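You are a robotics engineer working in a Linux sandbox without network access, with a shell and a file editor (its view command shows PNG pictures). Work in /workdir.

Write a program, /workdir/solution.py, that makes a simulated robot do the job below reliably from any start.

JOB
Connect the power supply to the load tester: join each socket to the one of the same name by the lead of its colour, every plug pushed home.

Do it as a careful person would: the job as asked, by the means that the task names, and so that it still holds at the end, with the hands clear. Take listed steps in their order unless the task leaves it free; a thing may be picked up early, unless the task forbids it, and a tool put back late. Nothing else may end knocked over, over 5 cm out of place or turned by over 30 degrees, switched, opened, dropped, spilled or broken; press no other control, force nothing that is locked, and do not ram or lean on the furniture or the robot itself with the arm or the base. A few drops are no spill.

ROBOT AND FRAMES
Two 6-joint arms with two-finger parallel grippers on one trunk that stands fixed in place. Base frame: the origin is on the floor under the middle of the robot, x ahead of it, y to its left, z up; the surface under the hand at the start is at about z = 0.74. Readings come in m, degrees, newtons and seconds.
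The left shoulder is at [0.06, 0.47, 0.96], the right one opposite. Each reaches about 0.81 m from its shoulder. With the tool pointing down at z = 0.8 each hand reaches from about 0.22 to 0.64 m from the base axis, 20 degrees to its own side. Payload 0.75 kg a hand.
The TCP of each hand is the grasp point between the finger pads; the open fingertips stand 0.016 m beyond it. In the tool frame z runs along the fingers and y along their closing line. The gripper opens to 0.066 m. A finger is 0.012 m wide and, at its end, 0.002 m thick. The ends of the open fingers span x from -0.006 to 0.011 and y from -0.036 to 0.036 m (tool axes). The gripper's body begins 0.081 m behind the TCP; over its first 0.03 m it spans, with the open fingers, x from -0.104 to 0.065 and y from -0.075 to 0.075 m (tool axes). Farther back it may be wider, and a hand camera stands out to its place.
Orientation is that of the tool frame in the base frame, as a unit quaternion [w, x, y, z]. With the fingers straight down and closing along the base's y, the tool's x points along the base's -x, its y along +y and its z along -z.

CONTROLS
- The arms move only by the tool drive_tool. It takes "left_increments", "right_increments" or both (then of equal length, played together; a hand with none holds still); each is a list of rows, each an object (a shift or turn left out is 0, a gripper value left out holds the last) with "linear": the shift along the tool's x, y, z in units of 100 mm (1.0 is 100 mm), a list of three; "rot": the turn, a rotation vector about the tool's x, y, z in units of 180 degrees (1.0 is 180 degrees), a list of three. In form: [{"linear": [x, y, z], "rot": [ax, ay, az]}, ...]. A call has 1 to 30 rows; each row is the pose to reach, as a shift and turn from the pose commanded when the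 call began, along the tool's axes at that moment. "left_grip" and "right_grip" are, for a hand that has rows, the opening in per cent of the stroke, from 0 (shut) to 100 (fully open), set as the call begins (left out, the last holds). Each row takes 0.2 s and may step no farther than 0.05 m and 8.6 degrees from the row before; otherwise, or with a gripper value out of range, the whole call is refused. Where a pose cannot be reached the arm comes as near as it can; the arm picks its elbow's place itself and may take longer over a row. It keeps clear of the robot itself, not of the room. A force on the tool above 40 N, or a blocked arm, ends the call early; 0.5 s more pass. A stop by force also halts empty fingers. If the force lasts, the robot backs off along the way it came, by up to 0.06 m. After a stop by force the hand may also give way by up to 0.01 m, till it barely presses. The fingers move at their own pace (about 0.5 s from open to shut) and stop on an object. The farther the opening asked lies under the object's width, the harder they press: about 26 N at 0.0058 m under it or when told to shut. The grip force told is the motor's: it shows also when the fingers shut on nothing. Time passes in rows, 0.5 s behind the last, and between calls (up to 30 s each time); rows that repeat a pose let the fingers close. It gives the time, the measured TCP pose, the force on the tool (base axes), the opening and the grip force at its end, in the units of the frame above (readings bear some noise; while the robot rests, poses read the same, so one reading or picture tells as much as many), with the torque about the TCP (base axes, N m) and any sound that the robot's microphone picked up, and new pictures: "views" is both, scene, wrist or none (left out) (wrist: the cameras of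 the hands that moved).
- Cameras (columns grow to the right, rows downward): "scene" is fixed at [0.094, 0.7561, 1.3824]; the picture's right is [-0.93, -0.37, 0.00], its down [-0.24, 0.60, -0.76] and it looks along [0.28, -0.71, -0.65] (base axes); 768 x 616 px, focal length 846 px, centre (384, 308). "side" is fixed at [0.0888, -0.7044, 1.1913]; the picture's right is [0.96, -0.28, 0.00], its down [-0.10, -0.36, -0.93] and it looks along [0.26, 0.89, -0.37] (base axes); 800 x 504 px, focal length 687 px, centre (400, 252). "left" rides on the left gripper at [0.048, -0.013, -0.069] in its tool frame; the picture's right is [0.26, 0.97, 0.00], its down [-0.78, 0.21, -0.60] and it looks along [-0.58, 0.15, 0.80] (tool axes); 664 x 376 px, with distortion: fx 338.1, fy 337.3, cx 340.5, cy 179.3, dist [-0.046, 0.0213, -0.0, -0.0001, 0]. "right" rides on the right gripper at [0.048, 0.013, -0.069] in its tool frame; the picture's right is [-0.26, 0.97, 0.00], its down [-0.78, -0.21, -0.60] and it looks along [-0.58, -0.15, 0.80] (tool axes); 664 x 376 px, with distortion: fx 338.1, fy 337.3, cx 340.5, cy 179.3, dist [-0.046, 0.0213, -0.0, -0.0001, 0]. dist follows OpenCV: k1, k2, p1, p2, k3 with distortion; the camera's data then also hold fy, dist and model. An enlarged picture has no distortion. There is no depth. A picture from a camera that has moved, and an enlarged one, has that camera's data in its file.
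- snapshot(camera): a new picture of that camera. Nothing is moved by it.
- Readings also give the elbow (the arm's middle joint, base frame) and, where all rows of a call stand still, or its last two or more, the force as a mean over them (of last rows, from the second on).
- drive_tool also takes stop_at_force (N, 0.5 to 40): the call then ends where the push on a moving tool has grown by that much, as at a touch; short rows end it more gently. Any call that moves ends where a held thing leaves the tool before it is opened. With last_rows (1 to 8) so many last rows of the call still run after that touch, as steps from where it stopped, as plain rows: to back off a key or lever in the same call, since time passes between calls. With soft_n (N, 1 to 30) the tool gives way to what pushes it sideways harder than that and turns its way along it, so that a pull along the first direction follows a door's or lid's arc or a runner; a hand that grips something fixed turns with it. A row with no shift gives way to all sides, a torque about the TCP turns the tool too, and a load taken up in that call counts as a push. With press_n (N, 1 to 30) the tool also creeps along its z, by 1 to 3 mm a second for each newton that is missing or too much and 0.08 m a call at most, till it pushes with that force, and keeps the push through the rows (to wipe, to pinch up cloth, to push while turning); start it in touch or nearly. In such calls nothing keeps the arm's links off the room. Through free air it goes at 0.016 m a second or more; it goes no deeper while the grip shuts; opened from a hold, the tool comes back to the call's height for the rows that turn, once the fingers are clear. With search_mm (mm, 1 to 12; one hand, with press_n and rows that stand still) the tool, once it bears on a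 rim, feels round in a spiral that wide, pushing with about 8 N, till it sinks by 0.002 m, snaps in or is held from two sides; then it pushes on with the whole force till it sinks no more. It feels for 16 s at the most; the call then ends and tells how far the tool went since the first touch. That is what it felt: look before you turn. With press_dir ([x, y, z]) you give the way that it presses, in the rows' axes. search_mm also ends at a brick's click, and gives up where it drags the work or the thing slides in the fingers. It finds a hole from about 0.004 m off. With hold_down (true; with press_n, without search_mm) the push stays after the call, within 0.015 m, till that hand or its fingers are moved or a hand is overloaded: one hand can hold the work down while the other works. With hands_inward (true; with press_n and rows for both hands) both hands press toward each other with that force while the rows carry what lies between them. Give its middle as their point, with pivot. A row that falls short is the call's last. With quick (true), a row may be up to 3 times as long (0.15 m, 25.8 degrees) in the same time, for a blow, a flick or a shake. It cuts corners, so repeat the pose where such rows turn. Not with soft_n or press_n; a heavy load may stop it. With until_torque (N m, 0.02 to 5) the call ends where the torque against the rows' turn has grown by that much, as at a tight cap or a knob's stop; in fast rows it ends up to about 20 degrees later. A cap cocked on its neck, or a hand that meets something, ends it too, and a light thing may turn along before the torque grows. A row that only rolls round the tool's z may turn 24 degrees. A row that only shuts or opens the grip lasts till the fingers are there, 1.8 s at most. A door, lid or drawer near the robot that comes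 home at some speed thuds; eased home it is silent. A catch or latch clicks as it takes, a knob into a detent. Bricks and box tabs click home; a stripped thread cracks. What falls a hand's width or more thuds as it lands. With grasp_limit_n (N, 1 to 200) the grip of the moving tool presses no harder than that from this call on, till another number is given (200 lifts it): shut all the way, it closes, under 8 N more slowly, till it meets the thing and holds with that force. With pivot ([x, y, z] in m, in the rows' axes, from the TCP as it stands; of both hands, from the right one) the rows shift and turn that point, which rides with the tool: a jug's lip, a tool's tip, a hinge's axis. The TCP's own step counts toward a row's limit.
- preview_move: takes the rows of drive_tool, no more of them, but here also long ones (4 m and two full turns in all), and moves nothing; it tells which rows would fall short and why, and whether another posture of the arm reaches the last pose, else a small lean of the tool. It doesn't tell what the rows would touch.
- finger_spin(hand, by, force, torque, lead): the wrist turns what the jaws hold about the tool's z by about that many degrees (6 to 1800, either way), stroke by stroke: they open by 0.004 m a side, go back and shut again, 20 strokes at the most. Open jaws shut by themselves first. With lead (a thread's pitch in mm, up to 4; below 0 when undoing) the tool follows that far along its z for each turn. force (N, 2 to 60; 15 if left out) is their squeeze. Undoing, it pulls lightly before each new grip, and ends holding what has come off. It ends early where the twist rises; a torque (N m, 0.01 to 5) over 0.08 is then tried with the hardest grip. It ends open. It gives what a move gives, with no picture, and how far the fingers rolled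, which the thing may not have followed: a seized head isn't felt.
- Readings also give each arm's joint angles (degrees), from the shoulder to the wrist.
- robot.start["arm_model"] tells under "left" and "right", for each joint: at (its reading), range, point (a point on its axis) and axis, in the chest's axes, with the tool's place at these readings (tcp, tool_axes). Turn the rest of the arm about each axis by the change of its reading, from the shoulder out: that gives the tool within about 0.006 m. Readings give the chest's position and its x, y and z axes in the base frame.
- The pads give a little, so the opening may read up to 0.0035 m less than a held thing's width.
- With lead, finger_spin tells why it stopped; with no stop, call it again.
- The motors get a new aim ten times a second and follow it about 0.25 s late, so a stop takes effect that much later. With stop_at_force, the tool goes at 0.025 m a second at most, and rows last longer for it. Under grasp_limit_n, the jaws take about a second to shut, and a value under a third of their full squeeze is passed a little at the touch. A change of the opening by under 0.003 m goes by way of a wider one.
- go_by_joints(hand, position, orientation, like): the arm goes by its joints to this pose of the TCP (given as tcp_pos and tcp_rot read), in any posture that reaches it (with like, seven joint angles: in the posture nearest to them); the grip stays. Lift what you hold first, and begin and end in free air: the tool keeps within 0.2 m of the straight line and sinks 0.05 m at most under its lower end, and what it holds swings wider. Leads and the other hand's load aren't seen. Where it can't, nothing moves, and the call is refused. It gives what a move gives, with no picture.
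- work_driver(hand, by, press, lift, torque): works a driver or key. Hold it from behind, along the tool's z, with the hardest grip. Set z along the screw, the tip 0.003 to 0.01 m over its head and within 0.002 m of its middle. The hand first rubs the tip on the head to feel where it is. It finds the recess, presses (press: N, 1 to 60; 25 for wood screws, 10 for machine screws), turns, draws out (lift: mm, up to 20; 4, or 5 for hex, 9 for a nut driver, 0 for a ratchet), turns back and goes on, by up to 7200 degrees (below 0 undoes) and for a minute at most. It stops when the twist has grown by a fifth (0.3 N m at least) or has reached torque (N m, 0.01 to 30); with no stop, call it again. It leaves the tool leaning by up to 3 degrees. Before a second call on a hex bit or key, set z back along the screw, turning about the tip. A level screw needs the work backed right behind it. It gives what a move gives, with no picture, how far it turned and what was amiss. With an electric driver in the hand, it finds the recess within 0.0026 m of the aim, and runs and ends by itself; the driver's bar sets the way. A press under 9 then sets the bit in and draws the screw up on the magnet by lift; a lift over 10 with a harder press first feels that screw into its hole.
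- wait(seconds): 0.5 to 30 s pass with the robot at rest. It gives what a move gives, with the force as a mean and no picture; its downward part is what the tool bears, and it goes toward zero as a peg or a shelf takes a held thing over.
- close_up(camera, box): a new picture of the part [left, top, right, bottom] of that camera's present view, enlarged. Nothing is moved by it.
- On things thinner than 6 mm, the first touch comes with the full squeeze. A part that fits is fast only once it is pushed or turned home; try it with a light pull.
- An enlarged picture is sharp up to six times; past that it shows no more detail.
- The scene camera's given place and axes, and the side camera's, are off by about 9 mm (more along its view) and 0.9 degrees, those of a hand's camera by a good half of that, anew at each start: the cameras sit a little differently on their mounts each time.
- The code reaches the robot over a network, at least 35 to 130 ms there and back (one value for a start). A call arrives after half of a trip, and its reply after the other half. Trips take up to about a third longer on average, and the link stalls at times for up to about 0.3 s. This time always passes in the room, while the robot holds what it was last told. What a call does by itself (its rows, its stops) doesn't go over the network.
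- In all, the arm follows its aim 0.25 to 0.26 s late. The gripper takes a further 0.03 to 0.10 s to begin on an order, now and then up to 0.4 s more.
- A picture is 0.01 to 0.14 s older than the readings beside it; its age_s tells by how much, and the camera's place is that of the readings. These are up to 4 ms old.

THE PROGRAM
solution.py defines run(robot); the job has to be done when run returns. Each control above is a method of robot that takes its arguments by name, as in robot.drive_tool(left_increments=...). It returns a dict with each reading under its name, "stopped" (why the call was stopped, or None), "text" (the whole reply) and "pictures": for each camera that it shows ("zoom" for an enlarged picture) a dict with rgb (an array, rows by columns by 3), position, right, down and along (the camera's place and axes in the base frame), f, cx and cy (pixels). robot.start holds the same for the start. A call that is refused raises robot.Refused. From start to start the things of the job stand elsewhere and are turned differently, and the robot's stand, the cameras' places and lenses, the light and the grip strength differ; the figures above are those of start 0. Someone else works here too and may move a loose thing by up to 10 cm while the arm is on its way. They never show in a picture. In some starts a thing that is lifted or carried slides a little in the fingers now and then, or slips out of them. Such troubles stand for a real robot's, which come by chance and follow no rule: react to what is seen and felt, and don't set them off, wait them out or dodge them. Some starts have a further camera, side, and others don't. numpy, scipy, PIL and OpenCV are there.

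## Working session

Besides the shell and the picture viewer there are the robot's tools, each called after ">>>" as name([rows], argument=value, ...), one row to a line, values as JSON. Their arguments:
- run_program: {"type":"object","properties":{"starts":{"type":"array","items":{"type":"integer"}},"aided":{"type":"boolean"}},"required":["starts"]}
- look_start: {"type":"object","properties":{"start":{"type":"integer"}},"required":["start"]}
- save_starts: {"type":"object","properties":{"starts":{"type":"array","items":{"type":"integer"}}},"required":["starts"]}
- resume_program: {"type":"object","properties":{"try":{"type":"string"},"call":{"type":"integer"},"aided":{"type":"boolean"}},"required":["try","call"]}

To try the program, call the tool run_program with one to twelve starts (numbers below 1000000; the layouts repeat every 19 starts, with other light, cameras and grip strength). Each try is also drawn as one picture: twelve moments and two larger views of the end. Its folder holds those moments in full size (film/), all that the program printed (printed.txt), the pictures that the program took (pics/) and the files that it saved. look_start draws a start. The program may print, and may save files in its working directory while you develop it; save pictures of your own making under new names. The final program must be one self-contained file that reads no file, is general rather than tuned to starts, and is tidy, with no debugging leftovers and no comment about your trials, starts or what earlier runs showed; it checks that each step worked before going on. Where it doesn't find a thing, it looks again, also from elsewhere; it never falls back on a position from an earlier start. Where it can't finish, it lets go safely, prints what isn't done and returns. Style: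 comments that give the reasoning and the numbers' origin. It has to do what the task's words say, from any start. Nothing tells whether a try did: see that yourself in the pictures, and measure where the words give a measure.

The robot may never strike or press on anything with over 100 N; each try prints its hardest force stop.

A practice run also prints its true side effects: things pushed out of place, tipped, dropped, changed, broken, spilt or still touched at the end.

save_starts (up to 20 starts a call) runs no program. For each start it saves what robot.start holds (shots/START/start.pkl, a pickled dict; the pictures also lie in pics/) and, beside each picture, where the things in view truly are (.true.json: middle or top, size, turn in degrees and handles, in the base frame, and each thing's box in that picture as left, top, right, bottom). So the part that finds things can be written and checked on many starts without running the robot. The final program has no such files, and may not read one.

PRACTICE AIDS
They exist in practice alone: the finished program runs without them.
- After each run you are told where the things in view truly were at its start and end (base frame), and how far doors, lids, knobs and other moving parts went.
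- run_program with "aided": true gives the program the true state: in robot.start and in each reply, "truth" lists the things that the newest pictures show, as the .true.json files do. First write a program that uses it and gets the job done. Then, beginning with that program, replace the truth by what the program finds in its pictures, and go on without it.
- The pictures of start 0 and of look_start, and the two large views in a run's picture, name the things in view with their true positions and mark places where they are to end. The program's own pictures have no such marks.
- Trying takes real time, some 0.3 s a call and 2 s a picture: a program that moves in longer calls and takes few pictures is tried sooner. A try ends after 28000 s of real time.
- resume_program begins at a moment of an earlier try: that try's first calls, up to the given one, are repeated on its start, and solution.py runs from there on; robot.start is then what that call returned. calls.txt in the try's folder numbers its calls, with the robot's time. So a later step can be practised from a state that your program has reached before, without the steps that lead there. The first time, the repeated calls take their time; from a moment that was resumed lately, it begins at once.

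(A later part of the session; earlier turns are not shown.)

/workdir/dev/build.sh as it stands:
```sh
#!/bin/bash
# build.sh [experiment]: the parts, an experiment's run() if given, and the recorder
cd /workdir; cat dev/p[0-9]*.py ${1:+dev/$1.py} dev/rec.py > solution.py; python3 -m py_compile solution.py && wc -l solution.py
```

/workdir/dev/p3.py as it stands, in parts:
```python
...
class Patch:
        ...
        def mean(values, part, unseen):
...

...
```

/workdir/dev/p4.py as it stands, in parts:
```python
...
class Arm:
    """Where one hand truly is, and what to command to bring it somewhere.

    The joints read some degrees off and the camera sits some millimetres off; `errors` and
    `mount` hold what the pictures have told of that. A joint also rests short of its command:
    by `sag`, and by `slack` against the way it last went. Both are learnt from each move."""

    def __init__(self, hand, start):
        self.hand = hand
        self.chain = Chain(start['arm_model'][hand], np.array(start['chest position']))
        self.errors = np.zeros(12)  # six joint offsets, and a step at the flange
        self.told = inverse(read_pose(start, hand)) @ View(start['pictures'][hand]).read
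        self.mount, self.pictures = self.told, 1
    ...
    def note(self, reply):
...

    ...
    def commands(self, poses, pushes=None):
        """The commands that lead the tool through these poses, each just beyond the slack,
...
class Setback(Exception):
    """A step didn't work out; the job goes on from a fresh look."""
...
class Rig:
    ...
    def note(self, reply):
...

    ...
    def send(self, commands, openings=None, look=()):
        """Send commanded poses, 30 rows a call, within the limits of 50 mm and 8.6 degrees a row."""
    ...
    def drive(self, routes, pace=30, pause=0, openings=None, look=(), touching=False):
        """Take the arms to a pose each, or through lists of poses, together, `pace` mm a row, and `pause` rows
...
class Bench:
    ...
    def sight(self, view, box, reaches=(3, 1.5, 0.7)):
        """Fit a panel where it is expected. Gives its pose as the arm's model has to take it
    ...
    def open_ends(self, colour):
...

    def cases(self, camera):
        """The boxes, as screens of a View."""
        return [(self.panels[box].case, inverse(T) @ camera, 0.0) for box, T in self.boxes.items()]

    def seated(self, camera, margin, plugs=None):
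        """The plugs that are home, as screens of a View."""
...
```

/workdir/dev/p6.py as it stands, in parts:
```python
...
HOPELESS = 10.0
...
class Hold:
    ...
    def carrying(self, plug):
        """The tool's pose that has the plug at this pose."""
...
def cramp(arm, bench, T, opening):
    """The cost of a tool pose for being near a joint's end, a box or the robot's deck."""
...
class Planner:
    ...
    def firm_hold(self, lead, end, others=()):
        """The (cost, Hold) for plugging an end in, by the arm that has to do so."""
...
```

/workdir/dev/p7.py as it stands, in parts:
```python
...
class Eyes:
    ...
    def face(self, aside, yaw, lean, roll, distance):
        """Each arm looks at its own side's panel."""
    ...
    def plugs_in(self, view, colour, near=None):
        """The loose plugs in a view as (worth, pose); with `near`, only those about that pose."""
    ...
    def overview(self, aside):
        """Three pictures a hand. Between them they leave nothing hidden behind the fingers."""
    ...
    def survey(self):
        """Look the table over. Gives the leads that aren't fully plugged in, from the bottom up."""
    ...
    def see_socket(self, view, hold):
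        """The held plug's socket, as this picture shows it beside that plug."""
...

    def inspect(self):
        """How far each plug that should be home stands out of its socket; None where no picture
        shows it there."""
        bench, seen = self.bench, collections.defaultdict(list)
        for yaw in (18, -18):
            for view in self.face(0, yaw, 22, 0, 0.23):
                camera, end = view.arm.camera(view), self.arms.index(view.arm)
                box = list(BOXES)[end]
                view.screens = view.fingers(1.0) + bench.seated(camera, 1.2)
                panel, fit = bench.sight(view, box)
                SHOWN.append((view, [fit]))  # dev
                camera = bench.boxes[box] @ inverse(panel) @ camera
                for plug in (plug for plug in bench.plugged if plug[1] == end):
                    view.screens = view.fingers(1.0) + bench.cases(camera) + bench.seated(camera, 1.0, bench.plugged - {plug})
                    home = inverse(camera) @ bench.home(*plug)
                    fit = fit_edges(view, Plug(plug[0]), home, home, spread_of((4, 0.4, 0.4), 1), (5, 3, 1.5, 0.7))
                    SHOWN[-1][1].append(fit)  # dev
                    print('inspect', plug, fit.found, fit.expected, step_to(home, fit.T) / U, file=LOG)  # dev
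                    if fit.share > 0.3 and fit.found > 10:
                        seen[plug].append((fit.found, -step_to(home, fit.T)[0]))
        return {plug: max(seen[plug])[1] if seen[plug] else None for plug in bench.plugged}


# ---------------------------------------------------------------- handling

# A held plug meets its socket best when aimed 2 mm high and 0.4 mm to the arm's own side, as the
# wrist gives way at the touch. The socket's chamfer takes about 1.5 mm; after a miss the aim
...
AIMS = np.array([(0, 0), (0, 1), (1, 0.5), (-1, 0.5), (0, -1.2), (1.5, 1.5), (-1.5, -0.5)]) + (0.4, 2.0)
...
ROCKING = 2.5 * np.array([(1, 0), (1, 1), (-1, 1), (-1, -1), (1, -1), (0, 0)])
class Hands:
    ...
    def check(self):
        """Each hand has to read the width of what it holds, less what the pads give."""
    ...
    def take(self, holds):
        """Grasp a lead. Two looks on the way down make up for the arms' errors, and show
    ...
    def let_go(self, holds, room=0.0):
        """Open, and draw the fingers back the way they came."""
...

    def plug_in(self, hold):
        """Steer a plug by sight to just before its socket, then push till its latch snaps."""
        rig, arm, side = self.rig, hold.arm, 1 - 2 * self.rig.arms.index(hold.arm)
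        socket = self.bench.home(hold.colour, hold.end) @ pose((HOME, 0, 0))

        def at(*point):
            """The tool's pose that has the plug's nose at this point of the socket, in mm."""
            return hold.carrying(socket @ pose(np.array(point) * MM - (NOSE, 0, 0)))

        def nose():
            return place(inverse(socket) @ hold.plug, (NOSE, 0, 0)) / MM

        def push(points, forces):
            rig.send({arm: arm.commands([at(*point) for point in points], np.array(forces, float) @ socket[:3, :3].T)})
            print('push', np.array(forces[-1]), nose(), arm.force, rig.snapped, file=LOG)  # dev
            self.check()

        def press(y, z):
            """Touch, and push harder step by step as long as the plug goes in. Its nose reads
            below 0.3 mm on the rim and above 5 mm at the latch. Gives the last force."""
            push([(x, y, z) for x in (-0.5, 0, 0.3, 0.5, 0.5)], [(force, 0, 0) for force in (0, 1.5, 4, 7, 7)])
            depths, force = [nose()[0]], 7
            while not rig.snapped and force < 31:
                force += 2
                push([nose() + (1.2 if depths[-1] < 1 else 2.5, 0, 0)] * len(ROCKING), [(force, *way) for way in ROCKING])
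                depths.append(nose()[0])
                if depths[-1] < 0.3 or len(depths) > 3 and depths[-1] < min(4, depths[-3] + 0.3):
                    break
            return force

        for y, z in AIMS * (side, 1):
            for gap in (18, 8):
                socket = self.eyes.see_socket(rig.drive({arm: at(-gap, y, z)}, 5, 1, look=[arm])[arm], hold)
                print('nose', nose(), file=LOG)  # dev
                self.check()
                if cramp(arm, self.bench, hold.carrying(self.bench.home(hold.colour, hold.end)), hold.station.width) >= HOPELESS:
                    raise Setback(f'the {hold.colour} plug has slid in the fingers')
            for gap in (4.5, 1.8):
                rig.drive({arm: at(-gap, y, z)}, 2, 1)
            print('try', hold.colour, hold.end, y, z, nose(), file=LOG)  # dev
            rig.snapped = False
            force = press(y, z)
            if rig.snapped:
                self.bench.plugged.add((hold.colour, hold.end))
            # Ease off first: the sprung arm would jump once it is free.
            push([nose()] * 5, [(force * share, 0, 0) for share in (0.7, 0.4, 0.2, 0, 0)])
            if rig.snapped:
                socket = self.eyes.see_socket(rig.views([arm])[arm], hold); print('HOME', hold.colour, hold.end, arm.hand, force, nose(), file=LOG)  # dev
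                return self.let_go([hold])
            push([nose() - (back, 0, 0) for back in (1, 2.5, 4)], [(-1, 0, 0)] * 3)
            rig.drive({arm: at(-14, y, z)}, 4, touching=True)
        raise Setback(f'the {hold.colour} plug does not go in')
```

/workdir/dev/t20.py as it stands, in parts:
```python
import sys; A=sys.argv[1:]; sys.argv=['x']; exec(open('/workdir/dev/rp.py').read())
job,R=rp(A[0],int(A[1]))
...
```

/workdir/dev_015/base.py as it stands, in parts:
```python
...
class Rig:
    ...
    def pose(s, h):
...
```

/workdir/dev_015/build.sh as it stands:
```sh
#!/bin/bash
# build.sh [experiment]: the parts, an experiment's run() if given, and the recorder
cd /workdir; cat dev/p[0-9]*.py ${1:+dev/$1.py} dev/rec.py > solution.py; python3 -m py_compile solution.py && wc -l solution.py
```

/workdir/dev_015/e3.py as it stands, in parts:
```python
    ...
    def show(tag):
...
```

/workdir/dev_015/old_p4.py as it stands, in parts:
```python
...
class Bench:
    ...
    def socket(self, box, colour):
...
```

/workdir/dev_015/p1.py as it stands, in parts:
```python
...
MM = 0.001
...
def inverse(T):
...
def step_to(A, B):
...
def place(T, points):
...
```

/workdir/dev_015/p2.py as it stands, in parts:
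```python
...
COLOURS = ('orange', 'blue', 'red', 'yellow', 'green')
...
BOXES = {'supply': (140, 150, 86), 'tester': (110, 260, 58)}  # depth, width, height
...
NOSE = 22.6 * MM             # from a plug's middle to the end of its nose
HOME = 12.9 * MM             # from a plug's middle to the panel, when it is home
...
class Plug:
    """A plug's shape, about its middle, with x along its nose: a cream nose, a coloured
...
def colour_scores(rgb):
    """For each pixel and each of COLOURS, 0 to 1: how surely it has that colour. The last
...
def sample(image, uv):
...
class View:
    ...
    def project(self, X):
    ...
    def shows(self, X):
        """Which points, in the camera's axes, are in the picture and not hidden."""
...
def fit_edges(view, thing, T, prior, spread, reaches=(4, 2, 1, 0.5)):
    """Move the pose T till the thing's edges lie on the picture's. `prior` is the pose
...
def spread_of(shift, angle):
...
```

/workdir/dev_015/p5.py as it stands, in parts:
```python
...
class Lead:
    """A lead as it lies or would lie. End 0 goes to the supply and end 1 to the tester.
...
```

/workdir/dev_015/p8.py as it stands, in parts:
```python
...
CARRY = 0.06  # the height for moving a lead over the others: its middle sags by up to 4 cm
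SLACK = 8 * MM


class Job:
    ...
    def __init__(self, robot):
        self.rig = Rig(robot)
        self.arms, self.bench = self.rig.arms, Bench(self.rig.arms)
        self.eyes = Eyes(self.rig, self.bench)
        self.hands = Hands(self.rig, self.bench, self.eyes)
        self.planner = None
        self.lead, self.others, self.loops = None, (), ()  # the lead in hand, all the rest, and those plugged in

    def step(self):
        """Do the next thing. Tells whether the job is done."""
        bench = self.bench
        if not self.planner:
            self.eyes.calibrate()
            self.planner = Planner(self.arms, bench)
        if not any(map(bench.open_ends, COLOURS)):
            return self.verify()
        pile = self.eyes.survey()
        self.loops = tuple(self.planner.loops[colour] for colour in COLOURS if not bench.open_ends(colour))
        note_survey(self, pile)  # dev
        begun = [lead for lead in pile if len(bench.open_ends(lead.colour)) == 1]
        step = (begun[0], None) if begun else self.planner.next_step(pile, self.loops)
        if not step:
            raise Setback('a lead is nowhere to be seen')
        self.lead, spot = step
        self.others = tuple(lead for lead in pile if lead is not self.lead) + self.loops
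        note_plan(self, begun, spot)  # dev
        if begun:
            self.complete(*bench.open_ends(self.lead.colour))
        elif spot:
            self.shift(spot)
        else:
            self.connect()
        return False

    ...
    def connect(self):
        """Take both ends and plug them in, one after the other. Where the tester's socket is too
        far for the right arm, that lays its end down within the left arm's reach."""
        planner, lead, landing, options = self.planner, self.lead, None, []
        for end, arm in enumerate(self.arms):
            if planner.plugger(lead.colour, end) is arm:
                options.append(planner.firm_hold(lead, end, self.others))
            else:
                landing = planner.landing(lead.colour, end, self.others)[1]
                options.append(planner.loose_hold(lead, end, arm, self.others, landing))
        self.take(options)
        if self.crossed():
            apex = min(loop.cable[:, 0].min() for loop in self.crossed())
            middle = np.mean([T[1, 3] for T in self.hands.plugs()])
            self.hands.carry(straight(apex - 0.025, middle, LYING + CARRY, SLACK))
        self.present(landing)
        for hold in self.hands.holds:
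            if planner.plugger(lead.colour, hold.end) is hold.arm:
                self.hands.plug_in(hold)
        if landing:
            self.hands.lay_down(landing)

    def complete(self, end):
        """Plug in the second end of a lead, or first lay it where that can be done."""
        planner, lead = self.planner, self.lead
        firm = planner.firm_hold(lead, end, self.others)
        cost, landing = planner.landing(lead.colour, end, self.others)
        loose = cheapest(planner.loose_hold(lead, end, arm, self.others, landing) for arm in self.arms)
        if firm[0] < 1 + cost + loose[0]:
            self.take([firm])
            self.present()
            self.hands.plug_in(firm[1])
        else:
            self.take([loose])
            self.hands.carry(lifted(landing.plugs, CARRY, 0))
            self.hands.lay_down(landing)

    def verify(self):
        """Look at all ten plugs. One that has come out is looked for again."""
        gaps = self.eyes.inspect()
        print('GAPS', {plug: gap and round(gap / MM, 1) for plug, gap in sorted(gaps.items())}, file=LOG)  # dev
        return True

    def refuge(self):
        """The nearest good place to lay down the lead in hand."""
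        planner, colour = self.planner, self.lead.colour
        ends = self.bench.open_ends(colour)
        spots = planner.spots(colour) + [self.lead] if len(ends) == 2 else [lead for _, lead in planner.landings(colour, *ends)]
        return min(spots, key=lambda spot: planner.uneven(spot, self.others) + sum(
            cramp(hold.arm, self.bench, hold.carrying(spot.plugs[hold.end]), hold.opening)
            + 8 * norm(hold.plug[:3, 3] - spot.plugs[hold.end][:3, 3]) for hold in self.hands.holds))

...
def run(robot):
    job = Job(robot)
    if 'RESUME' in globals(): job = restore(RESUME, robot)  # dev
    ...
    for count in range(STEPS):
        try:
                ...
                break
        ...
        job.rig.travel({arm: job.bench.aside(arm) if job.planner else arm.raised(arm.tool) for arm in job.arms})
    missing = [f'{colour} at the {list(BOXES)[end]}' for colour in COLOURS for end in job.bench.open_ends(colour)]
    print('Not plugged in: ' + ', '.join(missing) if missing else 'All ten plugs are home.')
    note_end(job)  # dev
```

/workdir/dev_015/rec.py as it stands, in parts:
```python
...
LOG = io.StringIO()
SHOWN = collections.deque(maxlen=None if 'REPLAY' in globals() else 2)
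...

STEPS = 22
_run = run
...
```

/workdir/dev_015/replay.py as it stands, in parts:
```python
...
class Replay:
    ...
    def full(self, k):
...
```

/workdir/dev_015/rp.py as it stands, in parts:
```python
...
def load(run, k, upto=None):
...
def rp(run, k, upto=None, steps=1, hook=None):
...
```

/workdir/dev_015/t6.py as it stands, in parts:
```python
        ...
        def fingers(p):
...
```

View /workdir/v/m.jpg

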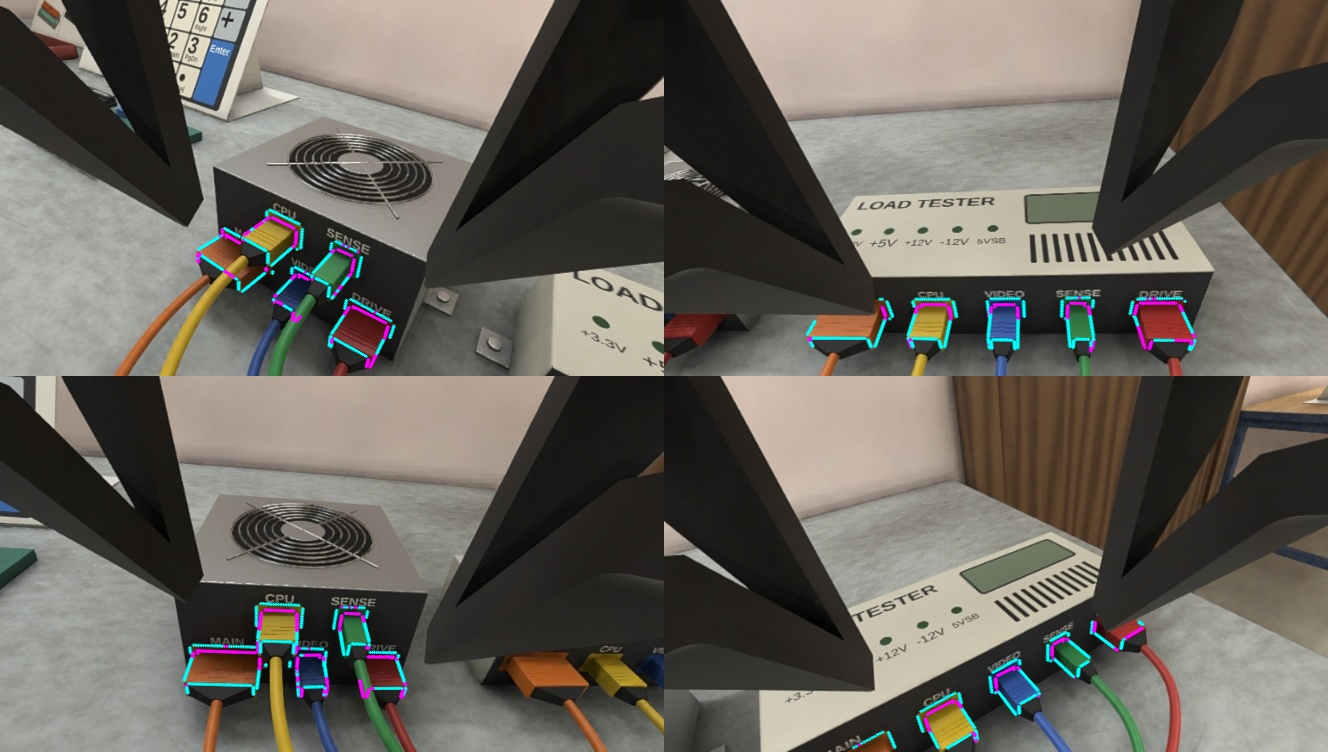

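```bash
cd /workdir; cat > dev/ed.py <<'EOF'
def sub(f, a, b, n=1):
    s = open(f).read(); assert s.count(a) >= 1, (f, a); assert n != 1 or s.count(a) == 1, (f, a, s.count(a))
    open(f, 'w').write(s.replace(a, b))
def span(f, first, last, new):
    """replace from `first` up to (not including) `last` (None: the end)"""
    s = open(f).read(); assert s.count(first) == 1, (f, first, s.count(first)); i = s.index(first)
    j = len(s) if last is None else s.index(last, i + len(first))
    open(f, 'w').write(s[:i] + new + s[j:])
EOF
python3 - <<'EOF'
import sys; sys.path.insert(0,'dev'); from ed import *
sub('dev/p4.py', '''    def cases(self, camera):''', '''    def cases(self, camera, margin=0.0):''')
sub('dev/p4.py', '''inverse(T) @ camera, 0.0) for box''', '''inverse(T) @ camera, margin) for box''')
span('dev/p7.py', '    def inspect(self):', '\n\n# ---------------------------------------------------------------- handling', '''    def see_gap(self, view, camera, plug):
        """How far a plug stands out of its socket, as (edge points found, gap); None if it isn't
        there. Its edges can't be told from the frame's next to the panel, so those are masked."""
        bench = self.bench
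        view.screens = view.fingers(1.0) + bench.cases(camera, 2.5) + bench.seated(camera, 1.0, bench.plugged - {plug})
        home = inverse(camera) @ bench.home(*plug)
        fit = max((fit_edges(view, Plug(plug[0]), T, T, spread_of((4, 0.6, 0.6), 1.5), (4, 2, 1.2, 0.7))
                   for T in (home, home @ pose((-6 * MM, 0, 0)))), key=lambda fit: fit.found)
        SHOWN[-1][1].append(fit)  # dev
        print('inspect', plug, fit.found, fit.expected, step_to(home, fit.T) / U, file=LOG)  # dev
        return (fit.found, -step_to(home, fit.T)[0]) if fit.share > 0.45 and fit.found > 20 else None

    def inspect(self, plugs):
        """How far each of these plugs stands out of its socket, by the picture that shows it best.
        One that shows there from none of four sides is left out."""
        bench, seen = self.bench, collections.defaultdict(list)
        for count, (aside, yaw) in enumerate(((0, 18), (0, -18), (0.05, 0), (-0.05, 0))):
            if count >= 2 and all(plug in seen for plug in plugs):
                break
            for view in self.face(aside, yaw, 22, 0, 0.23):
                camera, end = view.arm.camera(view), self.arms.index(view.arm)
                box = list(BOXES)[end]
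                view.screens = view.fingers(1.0) + bench.seated(camera, 1.2, bench.plugged | plugs)
                panel, fit = bench.sight(view, box)
                SHOWN.append((view, [fit]))  # dev
                for plug in sorted(plugs):
                    sighting = plug[1] == end and self.see_gap(view, bench.boxes[box] @ inverse(panel) @ camera, plug)
                    if sighting:
                        seen[plug].append(sighting)
        return {plug: max(sightings)[1] for plug, sightings in seen.items()}
''')
span('dev/p7.py', '    def plug_in(self, hold):', None, '''    def plug_in(self, hold):
        """Steer a plug by sight to just before its socket, then push till its latch snaps."""
        rig, arm, mating = self.rig, hold.arm, Mating(self, hold)
        for y, z in AIMS * (1 - 2 * rig.arms.index(arm), 1):
            for gap in (18, 8):
                mating.socket = self.eyes.see_socket(rig.drive({arm: mating.at(-gap, y, z)}, 5, 1, look=[arm])[arm], hold)
                print('nose', mating.nose, file=LOG)  # dev
                self.check()
                if cramp(arm, self.bench, hold.carrying(self.bench.home(hold.colour, hold.end)), hold.station.width) >= HOPELESS:
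                    raise Setback(f'the {hold.colour} plug has slid in the fingers')
            for gap in (4.5, 1.8):
                rig.drive({arm: mating.at(-gap, y, z)}, 2, 1)
            print('try', hold.colour, hold.end, y, z, mating.nose, file=LOG)  # dev
            if mating.press(y, z):
                print('HOME', hold.colour, hold.end, arm.hand, y, z, mating.nose, file=LOG)  # dev
                return self.let_go([hold])
            mating.push([mating.nose - (back, 0, 0) for back in (1, 2.5, 4)], [(-1, 0, 0)] * 3)
            rig.drive({arm: mating.at(-14, y, z)}, 4, touching=True)
        raise Setback(f'the {hold.colour} plug does not go in')

    def push_home(self, hold):
        """Push on a plug that already sits in its socket."""
        mating = Mating(self, hold)
        mating.press(*mating.nose[1:], mating.nose[0])
        self.let_go([hold])


class Mating:
    """A held plug at its socket. Points are those of its nose, in mm from the socket's mouth."""

    def __init__(self, hands, hold):
        self.hands, self.hold, self.rig = hands, hold, hands.rig
        self.socket = hands.bench.home(hold.colour, hold.end) @ pose((HOME, 0, 0))

    @property
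    def nose(self):
        return place(inverse(self.socket) @ self.hold.plug, (NOSE, 0, 0)) / MM

    def at(self, *point):
        """The tool's pose that has the nose at this point."""
        return self.hold.carrying(self.socket @ pose(np.array(point) * MM - (NOSE, 0, 0)))

    def push(self, points, forces):
        """One row for each point, with the fingertips pushing by these forces, in N."""
        arm = self.hold.arm
        self.rig.send({arm: arm.commands([self.at(*point) for point in points], np.array(forces, float) @ self.socket[:3, :3].T)})
        print('push', np.array(forces[-1]), self.nose, arm.force, self.rig.snapped, file=LOG)  # dev
        self.hands.check()

    def press(self, y, z, depth=0.0):
        """Touch, and push harder step by step as long as the plug goes in. Tells whether its latch
        snapped. The nose reads below 0.3 mm on the rim and 4 mm where the latch begins."""
        rig, force = self.rig, 7
        rig.snapped = False
        self.push([(depth + x, y, z) for x in (-0.5, 0, 0.3, 0.5, 0.5)], [(share * force, 0, 0) for share in (0, 0.2, 0.6, 1, 1)])
        depths = [self.nose[0]]
        while not rig.snapped and force < 29:
            force += 2
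            self.push([self.nose + (1.2 if depths[-1] < 1 else 2.5, 0, 0)] * len(ROCKING), [(force, *way) for way in ROCKING])
            depths.append(self.nose[0])
            if depths[-1] < 0.3 or len(depths) > 3 and depths[-1] < min(4, depths[-3] + 0.3):
                break
        if rig.snapped:
            self.hands.bench.plugged.add((self.hold.colour, self.hold.end))
            # The snap relieves the arm, so push once more, up to the stop.
            force += 3
            self.push([self.nose + (1, 0, 0)] * 3, [(force, 0, 0)] * 3)
        # Ease off: the sprung arm would jump once it is free.
        self.push([self.nose] * 5, [(force * share, 0, 0) for share in (0.7, 0.4, 0.2, 0, 0)])
        return rig.snapped
''')
# --- the job
sub('dev/p8.py', '''# the lead in hand, all the rest, and those plugged in
''', '''# the lead in hand, all the rest, and those plugged in
        self.doubted = set()                 # the plug whose pushing was cut short
        self.proud = {}                      # how far the plugs stand out that may not be home
        self.pushes = collections.Counter()  # how often each of them has been pushed again
''')
sub('dev/p8.py', '''        if not any(map(bench.open_ends, COLOURS)):
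            return self.verify()
        pile = self.eyes.survey()
        self.loops = tuple(self.planner.loops[colour] for colour in COLOURS if not bench.open_ends(colour))
''', '''        self.loops = tuple(self.planner.loops[colour] for colour in COLOURS if not bench.open_ends(colour))
        if self.doubted:
            self.verify(self.doubted)
            return False
        if len(self.loops) == len(COLOURS):
            return self.verify(set(bench.plugged))
        pile = self.eyes.survey()
''')
sub('dev/p8.py', "self.hands.plug_in(hold)", "self.plug_in(hold)")
sub('dev/p8.py', "self.hands.plug_in(firm[1])", "self.plug_in(firm[1])")
span('dev/p8.py', '    def verify(self):', '    def refuge(self):', '''    def plug_in(self, hold):
        self.doubted = {(hold.colour, hold.end)}
        self.hands.plug_in(hold)
        self.doubted = set()

    def verify(self, plugs):
        """Look at these plugs' sockets, and tell whether there was nothing to mend. A plug that sits
        there but hasn't snapped or stands out is pushed again. One that did snap but doesn't show
        may only be hidden: it counts as out once it is seen on the table."""
        bench, gaps = self.bench, self.eyes.inspect(plugs)
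        print('GAPS', {f'{plug[0][0]}{plug[1]}': round(float(gap / MM), 1) for plug, gap in sorted(gaps.items())}, file=LOG)  # dev
        unseen = plugs & bench.plugged - set(gaps)
        views = self.eyes.overview(0) if unseen else []
        out = {plug for plug in unseen if any(self.eyes.plugs_in(view, plug[0]) for view in views)}
        self.proud = {plug: gap for plug, gap in gaps.items() if gap > SEATED or plug not in bench.plugged}
        bench.plugged, self.doubted = bench.plugged - out | set(gaps), set()
        again = [plug for plug in self.proud if self.pushes[plug] < 2]
        for plug in again:
            self.reseat(*plug)
        return not (out or again)

    def reseat(self, colour, end):
        """Take a plug where it stands out of its socket, if the fingers fit there, and push it home."""
        bench, plug = self.bench, (colour, end)
        self.pushes[plug] += 1
        plugs = [bench.home(colour, k) @ pose((-self.proud[plug] * (k == end), 0, 0)) for k in (0, 1)]
        others = [loop for loop in self.planner.loops.values() if loop.colour != colour and (loop.colour, end) in bench.plugged]
        cost, hold = self.planner.firm_hold(Lead(colour, plugs), end, others)
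        print('RESEAT', plug, round(self.proud[plug] / MM, 1), cost, file=LOG)  # dev
        if cost < 2.5:
            # Plugs that are home are masked in the pictures, and this one has to show.
            bench.plugged.remove(plug)
            try:
                self.hands.take([hold])
            finally:
                bench.plugged.add(plug)
            self.hands.push_home(hold)

''')
sub('dev/p8.py', '''SLACK = 8 * MM
''', '''SLACK = 8 * MM  # by which a carried lead's plugs are kept closer than its length
SEATED = 3.5 * MM  # a plug that is home measures up to 2 mm out, one before its latch 5 mm
''')
sub('dev/p8.py', '''    missing = [f'{colour} at the {list(BOXES)[end]}' for colour in COLOURS for end in job.bench.open_ends(colour)]
    print('Not plugged in: ' ''', '''    missing = [f'{colour} at the {box}' for colour in COLOURS for end, box in enumerate(BOXES)
               if (colour, end) not in job.bench.plugged - set(job.proud)]
    print('Not pushed home: ' ''')
EOF
cat > dev/t21.py <<'EOF'
import sys; A=sys.argv[1:]; sys.argv=['x']; exec(open('/workdir/dev/rp.py').read())
def hook(job):
    job.doubted=set(); job.proud={}; job.pushes=collections.Counter()
job,R=rp('015_start9',270,hook=hook)
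print('\n'.join(l for l in LOG.getvalue().split('\n') if l.startswith(('GAPS','SET','insp'))))
# empty sockets: the calibration views
for run,cp in (('015_start9',30),('015_start1',31)):
    job,R=load(run,cp); b=job.bench; res=[]
    for k in range(5,13):
        r=R.full(k)
        for arm in job.arms:
            if arm.hand not in r['pictures']: continue
            arm.note(r); v=arm.view(r['pictures'][arm.hand]); SHOWN.append((v,[]))
            for c in COLOURS:
                job.eyes.see_gap(v,arm.camera(v),(c,job.arms.index(arm))); f=SHOWN[-1][1][-1]; res.append((f.found,f.expected))
    print(sorted(res)[-12:])
EOF
export OMP_NUM_THREADS=1 OPENBLAS_NUM_THREADS=1; python3 dev/t21.py
```

```text
inspect ('blue', 0) 31 52 [-0.1 -1.2 -0.6  0.2 -1.3  2.8]
inspect ('green', 0) 52 65 [-1.  -0.3  0.4 -1.7  0.   1.3]
inspect ('orange', 0) 78 102 [-1.9  0.2  0.4  1.   1.6 -1.4]
inspect ('red', 0) 59 98 [-1.9 -1.5  0.3 -0.9  0.6  4. ]
inspect ('yellow', 0) 59 72 [-0.9 -0.3  0.3  0.1  0.4  0.1]
inspect ('blue', 1) 78 94 [-1.3  1.   0.3 -0.6  0.2 -1.1]
inspect ('green', 1) 59 77 [-0.4  0.4  0.   0.5 -0.5 -3.1]
inspect ('orange', 1) 84 87 [-2.1 -0.3  0.6  1.3  1.8  1.3]
inspect ('red', 1) 69 99 [-1.5  1.4  0.   0.4 -2.  -5.8]
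inspect ('yellow', 1) 68 88 [-0.9 -0.   0.2 -0.8  0.3 -1.4]
inspect ('blue', 0) 68 95 [-2.  -2.1  0.4  0.3  2.4  4.9]
inspect ('green', 0) 57 68 [-1.1 -0.   0.5  1.4  0.4  0.7]
inspect ('orange', 0) 86 95 [-0.6  0.6  0.   0.4 -1.1  0. ]
inspect ('red', 0) 53 84 [-2.1 -1.3  0.6 -0.8  0.2  2.3]
inspect ('yellow', 0) 51 98 [-0.5  0.   0.  -0.2 -0.1  0.1]
inspect ('blue', 1) 64 68 [-0.8  0.7  0.1  1.3 -1.  -1.7]
inspect ('green', 1) 59 60 [-0.4  0.4  0.   1.4 -1.1 -0.6]
inspect ('orange', 1) 0 0 [0. 0. 0. 0. 0. 0.]
inspect ('red', 1) 53 55 [-1.2  1.5 -0.7 -2.2 -1.3 -3.6]
inspect ('yellow', 1) 57 72 [-0.9 -0.1  0.3  1.2  0.3 -0.3]
GAPS {'b0': 2.0, 'b1': 1.3, 'g0': 1.1, 'g1': 0.4, 'o0': 0.6, 'o1': 2.1, 'r0': 1.9, 'r1': 1.5, 'y0': 0.9, 'y1': 0.9}
[(22, 57), (22, 126), (24, 55), (26, 121), (29, 69), (29, 140), (32, 65), (32, 147), (33, 107), (34, 149), (36, 146), (41, 95)]
[(21, 95), (22, 98), (23, 125), (25, 66), (26, 51), (28, 140), (32, 84), (32, 146), (35, 147), (35, 148), (38, 80), (46, 95)]
```

```bash
cd /workdir; python3 - <<'EOF'
import sys; sys.path.insert(0,'dev'); from ed import *
sub('dev/p7.py', '''        print('inspect', plug, fit.found, fit.expected, step_to(home, fit.T) / U, file=LOG)  # dev
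        return (fit.found, -step_to(home, fit.T)[0]) if fit.share > 0.45 and fit.found > 20 else None
''', '''        # An empty frame has edges of that colour too, but doesn't fill the plug's top with it.
        top = place(fit.T, np.array(list(itertools.product((-10, -6, -2), (-3, 0, 3), [6]))) * MM)
        tint = colour_scores(sample(view.rgb, view.project(top)[None]))[0, :, COLOURS.index(plug[0])] * view.shows(top)
        print('inspect', plug, fit.found, fit.expected, round(float(tint.mean()), 2), step_to(home, fit.T) / U, file=LOG)  # dev
        return (-step_to(home, fit.T)[0], fit.found) if fit.share > 0.45 and fit.found > 20 and tint.mean() > 0.6 else None
''')
sub('dev/p7.py', "as (edge points found, gap); None if it isn't", "as (gap, edge points found); None if it isn't")
sub('dev/p7.py', "return {plug: max(sightings)[1] for plug, sightings in seen.items()}", "return {plug: np.average(np.array(found)[:, 0], weights=np.array(found)[:, 1]) for plug, found in seen.items()}")
sub('dev/p7.py', '''its socket, by the picture that shows it best.
        One that shows there from none of four sides is left out."""''', '''its socket. One that shows there from none
        of four sides is left out."""''')
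sub('dev/t21.py', "job.eyes.see_gap(v,arm.camera(v),(c,job.arms.index(arm))); f=SHOWN[-1][1][-1]; res.append((f.found,f.expected))", "job.eyes.see_gap(v,arm.camera(v),(c,job.arms.index(arm))); res.append(float(LOG.getvalue().split('\\n')[-2].split()[5]))")
EOF
export OMP_NUM_THREADS=1 OPENBLAS_NUM_THREADS=1; python3 dev/t21.py | cut -c1-150 | awk '/^inspect/{printf "%s ", $6; next} {print}'; sed -i 's/^STEPS = 22/STEPS = 20/' dev/rec.py; bash dev/build.sh
cat > dev/t22.py <<'EOF'
import sys,time; A=sys.argv[1:]; sys.argv=['x']; exec(open('/workdir/dev/rp.py').read())
def hook(job):
    job.doubted=set(); job.proud={}; job.pushes=collections.Counter()
t=time.time(); job,R=rp(A[0],int(A[1]),int(A[2]),hook=hook); print(time.time()-t)
print('\n'.join(l for l in LOG.getvalue().split('\n') if l.startswith(('PLAN','SET','TAKE'))))
EOF
ls runs/015_start10 | grep cp_ | head -3; python3 dev/t22.py 015_start10 $(ls runs/015_start10 | grep cp_ | sed -n 2p | tr -dc 0-9) 40
```

```text
1.0 1.0 0.78 1.0 1.0 1.0 1.0 1.0 1.0 1.0 1.0 1.0 1.0 1.0 1.0 1.0 1.0 0.0 0.67 1.0 GAPS {'b0': 1.4, 'b1': 1.1, 'g0': 1.0, 'g1': 0.4, 'o0': 1.2, 'o1': 2.1, 'r0': 2.0, 'r1': 1.4, 'y0': 0.7, 'y1': 0.9}
[0.33, 0.33, 0.33, 0.33, 0.33, 0.42, 0.44, 0.49, 0.51, 0.51, 0.59, 0.67]
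[0.33, 0.33, 0.33, 0.37, 0.38, 0.44, 0.44, 0.44, 0.47, 0.56, 0.56, 0.63]
2074 solution.py
cp_000.pkl
cp_029.pkl
cp_033.pkl
24.46330761909485
PLAN b 4.79 ['b', 'g>', 'y>', 'r', 'o', 'y', 'g'] None
TAKE ('left', 0.01, 'plug', array([2., 0., 2.]), array([ -0.,   0., -18.])) ('right', 0.68, 'plug', array([2., 0., 2.]), array([ -0.,   0., -24.]))
```

```bash
cd /workdir; sed -i 's/fit.found > 20 and tint.mean() > 0.6/fit.found > 20 and tint.mean() > 0.75/' dev/p7.py; bash dev/build.sh
```

```text
2074 solution.py
```

>>> run_program(starts=[0,1,3,4,7,10], aided=true)

```text
start 0: the program ran to its end; ended at 898 s after 370 calls; force stops 0; side effects: none; picture: runs/016_start0/film.png
truly, at the start (base frame, m): orange test lead middle [0.228, 0.101, 0.744]; orange block plug middle [0.236, 0.322, 0.746], turned -2.0 degrees; orange block plug middle [0.22, -0.12, 0.746], turned 178.0 degrees; blue test lead middle [0.322, 0.131, 0.744]; blue block plug middle [0.37, 0.347, 0.746], turned -13.0 degrees; blue block plug middle [0.274, -0.084, 0.746], turned 167.0 degrees; red test lead middle [0.341, 0.032, 0.746]; red block plug middle [0.312, 0.251, 0.747], turned 11.0 degrees; red block plug middle [0.354, -0.188, 0.746], turned -178.0 degrees; yellow test lead middle [0.451, 0.016, 0.744]; yellow block plug middle [0.458, 0.237, 0.746], turned -1.0 degrees; yellow block plug middle [0.432, -0.204, 0.746], turned 172.0 degrees; green test lead middle [0.44, 0.098, 0.746]; green block plug middle [0.43, 0.319, 0.746], turned 0.0 degrees; green block plug middle [0.458, -0.122, 0.747], turned -175.0 degrees
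truly, at the end (base frame, m): orange test lead middle [0.357, 0.201, 0.764]; orange block plug middle [0.457, 0.291, 0.766], turned -90.0 degrees; orange block plug middle [0.457, 0.073, 0.769], turned -90.0 degrees; blue test lead middle [0.368, 0.098, 0.764]; blue block plug middle [0.457, 0.239, 0.766], turned -90.0 degrees; blue block plug middle [0.457, -0.031, 0.768], turned -90.0 degrees; red test lead middle [0.372, 0.045, 0.76]; red block plug middle [0.456, 0.191, 0.766], turned -84.0 degrees; red block plug middle [0.455, -0.123, 0.768], turned -102.0 degrees; yellow test lead middle [0.366, 0.123, 0.776]; yellow block plug middle [0.457, 0.259, 0.802], turned -90.0 degrees; yellow block plug middle [0.457, 0.017, 0.768], turned -89.0 degrees; green test lead middle [0.368, 0.076, 0.766]; green block plug middle [0.457, 0.214, 0.802], turned -88.0 degrees; green block plug middle [0.457, -0.076, 0.768], turned -94.0 degrees; one key cap middle [0.5, 0.538, 0.754], turned -90.0 degrees
Setback: the left hand has no proper hold on the yellow lead.
Setback: the left hand has no proper hold on the yellow lead.
Setback: stopped in row 4 (right hand): the held thing left the tool; the commanded pose is now the measured one.
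Setback: stopped in row 5 (left hand): the arm was blocked (hand on the other arm); the commanded pose is now the measured one.
All ten plugs are home.
g>@17 r@38 b>@78 y>@95 !102 y>@108 !116 y>@123 !131 y>@143 !147 y>@153 b@174 g@212 o>@252 o@269 o+@299 y@324 t 898.3

start 1: the program ran to its end; ended at 1137 s after 446 calls; force stops 2, the hardest at 45 N; side effects: none; picture: runs/016_start1/film.png
truly, at the start (base frame, m): orange test lead middle [0.274, 0.04, 0.744]; orange block plug middle [0.262, 0.261, 0.746], turned 3.0 degrees; orange block plug middle [0.287, -0.18, 0.746], turned -177.0 degrees; blue test lead middle [0.334, 0.017, 0.744]; blue block plug middle [0.322, 0.238, 0.746], turned 3.0 degrees; blue block plug middle [0.347, -0.203, 0.746], turned -177.0 degrees; red test lead middle [0.38, -0.024, 0.744]; red block plug middle [0.37, 0.197, 0.746], turned 3.0 degrees; red block plug middle [0.39, -0.245, 0.746], turned -177.0 degrees; yellow test lead middle [0.445, 0.133, 0.744]; yellow block plug middle [0.459, 0.354, 0.746], turned -4.0 degrees; yellow block plug middle [0.431, -0.087, 0.746], turned 176.0 degrees; green test lead middle [0.507, 0.023, 0.744]; green block plug middle [0.509, 0.244, 0.746], turned -1.0 degrees; green block plug middle [0.505, -0.198, 0.746], turned 179.0 degrees
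truly, at the end (base frame, m): orange test lead middle [0.365, 0.113, 0.752]; orange block plug middle [0.507, 0.241, 0.766], turned -90.0 degrees; orange block plug middle [0.339, -0.092, 0.746], turned -168.0 degrees; blue test lead middle [0.411, 0.054, 0.756]; blue block plug middle [0.507, 0.189, 0.766], turned -90.0 degrees; blue block plug middle [0.507, -0.081, 0.768], turned -90.0 degrees; red test lead middle [0.428, -0.017, 0.757]; red block plug middle [0.507, 0.143, 0.766], turned -90.0 degrees; red block plug middle [0.507, -0.177, 0.768], turned -90.0 degrees; yellow test lead middle [0.406, 0.049, 0.744]; yellow block plug middle [0.404, 0.27, 0.746], turned 1.0 degrees; yellow block plug middle [0.406, -0.172, 0.746], turned 180.0 degrees; green test lead middle [0.325, 0.11, 0.745]; green block plug middle [0.289, 0.328, 0.746], turned 13.0 degrees; green block plug middle [0.341, -0.108, 0.761], turned 178.0 degrees; one key cap middle [0.55, 0.488, 0.754], turned -90.0 degrees
Setback: stopped in row 3 (left hand): the held thing left the tool; the commanded pose is now the measured one.
Setback: right hand out of reach, approached as far as the arm can.
While letting go: stopped in row 11 (right hand): the force on the tool passed its limit at 40 N (the readings are from after the stop); the commanded pose is now the measured one.
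While letting go: stopped in row 1 (right hand): the force on the tool passed its limit at 45 N (the readings are from after the stop); the commanded pose is now the measured one.
Setback: stopped in row 5 (left hand): the held thing left the tool; the commanded pose is now the measured one.
Setback: the left hand has no proper hold on the orange lead.
Not pushed home: orange at the tester, yellow at the supply, yellow at the tester, green at the supply, green at the tester
y>@17 g>@34 !41 g>@49 !59 r@78 b@116 o@152 o+@182 o+@202 o+@221 o+@239 o+@258 !265 o+@275 o+@296 o+@317 o+@337 o+@357 o+@378 o+@397 o+@417 o+@436 !442 t 1137.0

start 3: the program ran to its end; ended at 825 s after 373 calls; force stops 0; side effects: none; picture: runs/016_start3/film.png
truly, at the start (base frame, m): orange test lead middle [0.222, -0.028, 0.744]; orange block plug middle [0.231, 0.193, 0.746], turned -3.0 degrees; orange block plug middle [0.215, -0.249, 0.746], turned 175.0 degrees; blue test lead middle [0.258, 0.063, 0.746]; blue block plug middle [0.31, 0.277, 0.746], turned -9.0 degrees; red test lead middle [0.397, 0.137, 0.744]; red block plug middle [0.465, 0.347, 0.746], turned -16.0 degrees; red block plug middle [0.333, -0.074, 0.746], turned 167.0 degrees; yellow test lead middle [0.408, 0.035, 0.746]; yellow block plug middle [0.334, 0.243, 0.747], turned 24.0 degrees; yellow block plug middle [0.452, -0.18, 0.746], turned -174.0 degrees; green test lead middle [0.374, -0.026, 0.744]; green block plug middle [0.443, 0.182, 0.746], turned -24.0 degrees; green block plug middle [0.34, -0.243, 0.746], turned 176.0 degrees; one key cap middle [0.5, 0.488, 0.754], turned -90.0 degrees; five key cap middle [0.542, 0.488, 0.754], turned -90.0 degrees
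truly, at the end (base frame, m): orange test lead middle [0.35, 0.131, 0.761]; orange block plug middle [0.457, 0.241, 0.767], turned -90.0 degrees; orange block plug middle [0.456, 0.023, 0.769], turned -88.0 degrees; blue test lead middle [0.362, 0.055, 0.754]; blue block plug middle [0.456, 0.189, 0.766], turned -91.0 degrees; blue block plug middle [0.457, -0.081, 0.768], turned -90.0 degrees; red test lead middle [0.377, -0.017, 0.755]; red block plug middle [0.457, 0.143, 0.766], turned -89.0 degrees; red block plug middle [0.457, -0.176, 0.768], turned -91.0 degrees; yellow test lead middle [0.355, 0.089, 0.775]; yellow block plug middle [0.457, 0.209, 0.802], turned -90.0 degrees; yellow block plug middle [0.457, -0.033, 0.769], turned -90.0 degrees; green test lead middle [0.369, 0.021, 0.769]; green block plug middle [0.457, 0.165, 0.802], turned -90.0 degrees; green block plug middle [0.457, -0.126, 0.768], turned -91.0 degrees; one key cap middle [0.5, 0.488, 0.754], turned -90.0 degrees
Setback: the red plug does not go in.
All ten plugs are home.
b>@17 y>@35 g>@53 r@73 !160 r+@174 b@201 o>@239 g@257 o@295 y@334 t 825.4

start 4: the program ran to its end; ended at 114 s after 51 calls; force stops 0; side effects: none; picture: runs/016_start4/film.png
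truly, at the start (base frame, m): orange test lead middle [0.266, 0.095, 0.744]; orange block plug middle [0.265, 0.316, 0.746], turned 0.0 degrees; orange block plug middle [0.266, -0.126, 0.746], turned -180.0 degrees; blue test lead middle [0.409, 0.131, 0.744]; blue block plug middle [0.49, 0.336, 0.746], turned -21.0 degrees; blue block plug middle [0.318, -0.07, 0.746], turned 153.0 degrees; red test lead middle [0.374, 0.004, 0.746]; red block plug middle [0.365, 0.224, 0.746], turned 1.0 degrees; red block plug middle [0.397, -0.216, 0.746], turned -171.0 degrees; yellow test lead middle [0.476, 0.123, 0.748]; yellow block plug middle [0.419, 0.336, 0.747], turned 18.0 degrees; yellow block plug middle [0.508, -0.094, 0.747], turned -177.0 degrees; green test lead middle [0.486, 0.031, 0.744]; green block plug middle [0.487, 0.251, 0.746], turned 6.0 degrees; green block plug middle [0.459, -0.188, 0.746], turned 171.0 degrees
truly, at the end (base frame, m): orange test lead middle [0.265, 0.096, 0.744]; orange block plug middle [0.265, 0.317, 0.746], turned 0.0 degrees; orange block plug middle [0.266, -0.125, 0.746], turned -178.0 degrees; blue test lead middle [0.409, 0.131, 0.744]; blue block plug middle [0.49, 0.336, 0.746], turned -21.0 degrees; blue block plug middle [0.318, -0.07, 0.746], turned 153.0 degrees; red test lead middle [0.374, 0.004, 0.746]; red block plug middle [0.365, 0.224, 0.746], turned 1.0 degrees; red block plug middle [0.397, -0.216, 0.746], turned -171.0 degrees; yellow test lead middle [0.289, -0.008, 0.749]; yellow block plug middle [0.295, 0.213, 0.746], turned -1.0 degrees; yellow block plug middle [0.294, -0.227, 0.748], turned -171.0 degrees; green test lead middle [0.486, 0.031, 0.744]; green block plug middle [0.487, 0.251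, 0.746], turned 6.0 degrees; green block plug middle [0.459, -0.188, 0.746], turned 171.0 degrees; one key cap middle [0.55, 0.488, 0.754], turned -90.0 degrees
Setback: right hand out of reach, approached as far as the arm can.
Setback: right hand out of reach, approached as far as the arm can.
Setback: right hand out of reach, approached as far as the arm can.
Setback: right hand out of reach, approached as far as the arm can.
Setback: right hand out of reach, approached as far as the arm can.
Setback: right hand out of reach, approached as far as the arm can.
Setback: right hand out of reach, approached as far as the arm can.
Setback: right hand out of reach, approached as far as the arm can.
Setback: right hand out of reach, approached as far as the arm can.
Setback: right hand out of reach, approached as far as the arm can.
Setback: right hand out of reach, approached as far as the arm can.
Setback: right hand out of reach, approached as far as the arm can.
Setback: right hand out of reach, approached as far as the arm can.
Setback: right hand out of reach, approached as far as the arm can.
Setback: right hand out of reach, approached as far as the arm can.
Setback: right hand out of reach, approached as far as the arm can.
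Setback: right hand out of reach, approached as far as the arm can.
Setback: right hand out of reach, approached as far as the arm can.
Setback: right hand out of reach, approached as far as the arm can.
Setback: right hand out of reach, approached as far as the arm can.
Not pushed home: orange at the supply, orange at the tester, blue at the supply, blue at the tester, red at the supply, red at the tester, yellow at the supply, yellow at the tester, green at the supply, green at the tester
y>@16 !31 !32 !33 !34 !35 !36 !37 !38 !39 !40 !41 !42 !43 !44 !45 !46 !47 !48 !49 !50 t 114.3

start 7: the program ran to its end; ended at 752 s after 319 calls; force stops 0; side effects: none; picture: runs/016_start7/film.png
truly, at the start (base frame, m): orange test lead middle [0.273, 0.11, 0.744]; orange block plug middle [0.278, 0.331, 0.746], turned -1.0 degrees; orange block plug middle [0.269, -0.111, 0.746], turned 179.0 degrees; blue test lead middle [0.366, 0.192, 0.744]; blue block plug middle [0.38, 0.412, 0.746], turned -7.0 degrees; blue block plug middle [0.36, -0.029, 0.746], turned 177.0 degrees; red test lead middle [0.406, 0.072, 0.744]; red block plug middle [0.44, 0.289, 0.751], turned -15.0 degrees; red block plug middle [0.407, -0.148, 0.746], turned -175.0 degrees; yellow test lead middle [0.427, 0.19, 0.744]; yellow block plug middle [0.438, 0.411, 0.746], turned -3.0 degrees; yellow block plug middle [0.418, -0.03, 0.746], turned 179.0 degrees; green test lead middle [0.495, 0.094, 0.744]; green block plug middle [0.486, 0.315, 0.746], turned 2.0 degrees; green block plug middle [0.504, -0.127, 0.746], turned -178.0 degrees; one key cap middle [0.55, 0.588, 0.754], turned -90.0 degrees
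truly, at the end (base frame, m): orange test lead middle [0.406, 0.232, 0.764]; orange block plug middle [0.506, 0.342, 0.767], turned -91.0 degrees; orange block plug middle [0.507, 0.123, 0.768], turned -89.0 degrees; blue test lead middle [0.412, 0.162, 0.761]; blue block plug middle [0.506, 0.288, 0.766], turned -86.0 degrees; blue block plug middle [0.507, 0.02, 0.768], turned -93.0 degrees; red test lead middle [0.427, 0.083, 0.764]; red block plug middle [0.507, 0.243, 0.766], turned -89.0 degrees; red block plug middle [0.507, -0.077, 0.768], turned -90.0 degrees; yellow test lead middle [0.406, 0.188, 0.774]; yellow block plug middle [0.507, 0.309, 0.802], turned -90.0 degrees; yellow block plug middle [0.507, 0.067, 0.768], turned -90.0 degrees; green test lead middle [0.417, 0.124, 0.774]; green block plug middle [0.507, 0.265, 0.802], turned 13.0 degrees; green block plug middle [0.507, -0.026, 0.768], turned -29.0 degrees; one key cap middle [0.55, 0.588, 0.754], turned -90.0 degrees
All ten plugs are home.
r>@17 b@36 b+@66 g>@93 g>@112 o@130 o+@161 y@186 y+@217 r@244 g@280 t 751.9

start 10: the program ran to its end; ended at 747 s after 337 calls; force stops 0; side effects: none; picture: runs/016_start10/film.png
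truly, at the start (base frame, m): orange test lead middle [0.233, -0.032, 0.744]; orange block plug middle [0.223, 0.189, 0.746], turned 2.0 degrees; orange block plug middle [0.242, -0.253, 0.746], turned -177.0 degrees; blue test lead middle [0.286, 0.109, 0.744]; blue block plug middle [0.271, 0.329, 0.746], turned 4.0 degrees; blue block plug middle [0.3, -0.112, 0.746], turned -176.0 degrees; red test lead middle [0.321, -0.018, 0.744]; red block plug middle [0.327, 0.202, 0.746], turned -2.0 degrees; red block plug middle [0.315, -0.239, 0.746], turned 178.0 degrees; yellow test lead middle [0.446, 0.08, 0.744]; yellow block plug middle [0.443, 0.301, 0.746], turned 1.0 degrees; yellow block plug middle [0.449, -0.141, 0.746], turned -179.0 degrees; green test lead middle [0.416, -0.003, 0.744]; green block plug middle [0.408, 0.218, 0.746], turned 2.0 degrees; green block plug middle [0.423, -0.224, 0.746], turned -178.0 degrees
truly, at the end (base frame, m): orange test lead middle [0.35, 0.13, 0.761]; orange block plug middle [0.456, 0.241, 0.767], turned -88.0 degrees; orange block plug middle [0.457, 0.023, 0.768], turned -90.0 degrees; blue test lead middle [0.361, 0.053, 0.755]; blue block plug middle [0.456, 0.189, 0.767], turned -88.0 degrees; blue block plug middle [0.457, -0.081, 0.768], turned -90.0 degrees; red test lead middle [0.374, -0.016, 0.754]; red block plug middle [0.456, 0.142, 0.766], turned -86.0 degrees; red block plug middle [0.456, -0.175, 0.768], turned -96.0 degrees; yellow test lead middle [0.356, 0.089, 0.774]; yellow block plug middle [0.457, 0.209, 0.802], turned -90.0 degrees; yellow block plug middle [0.457, -0.033, 0.768], turned -90.0 degrees; green test lead middle [0.369, 0.021, 0.768]; green block plug middle [0.457,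 0.165, 0.801], turned -89.0 degrees; green block plug middle [0.457, -0.126, 0.768], turned -91.0 degrees; key drying rack middle [0.546, 0.53, 0.746], turned -90.0 degrees
Setback: stopped in row 10 (left hand): the held thing left the tool; the commanded pose is now the measured one.
Setback: stopped in row 5 (right hand): the arm was blocked; the commanded pose is now the measured one.
Setback: stopped in row 5 (left hand): the held thing left the tool; the commanded pose is now the measured one.
All ten plugs are home.
y>@17 r@36 b@74 g@112 o>@151 o@169 !180 o@194 !228 o+@244 y@271 !282 y@296 t 746.6
```

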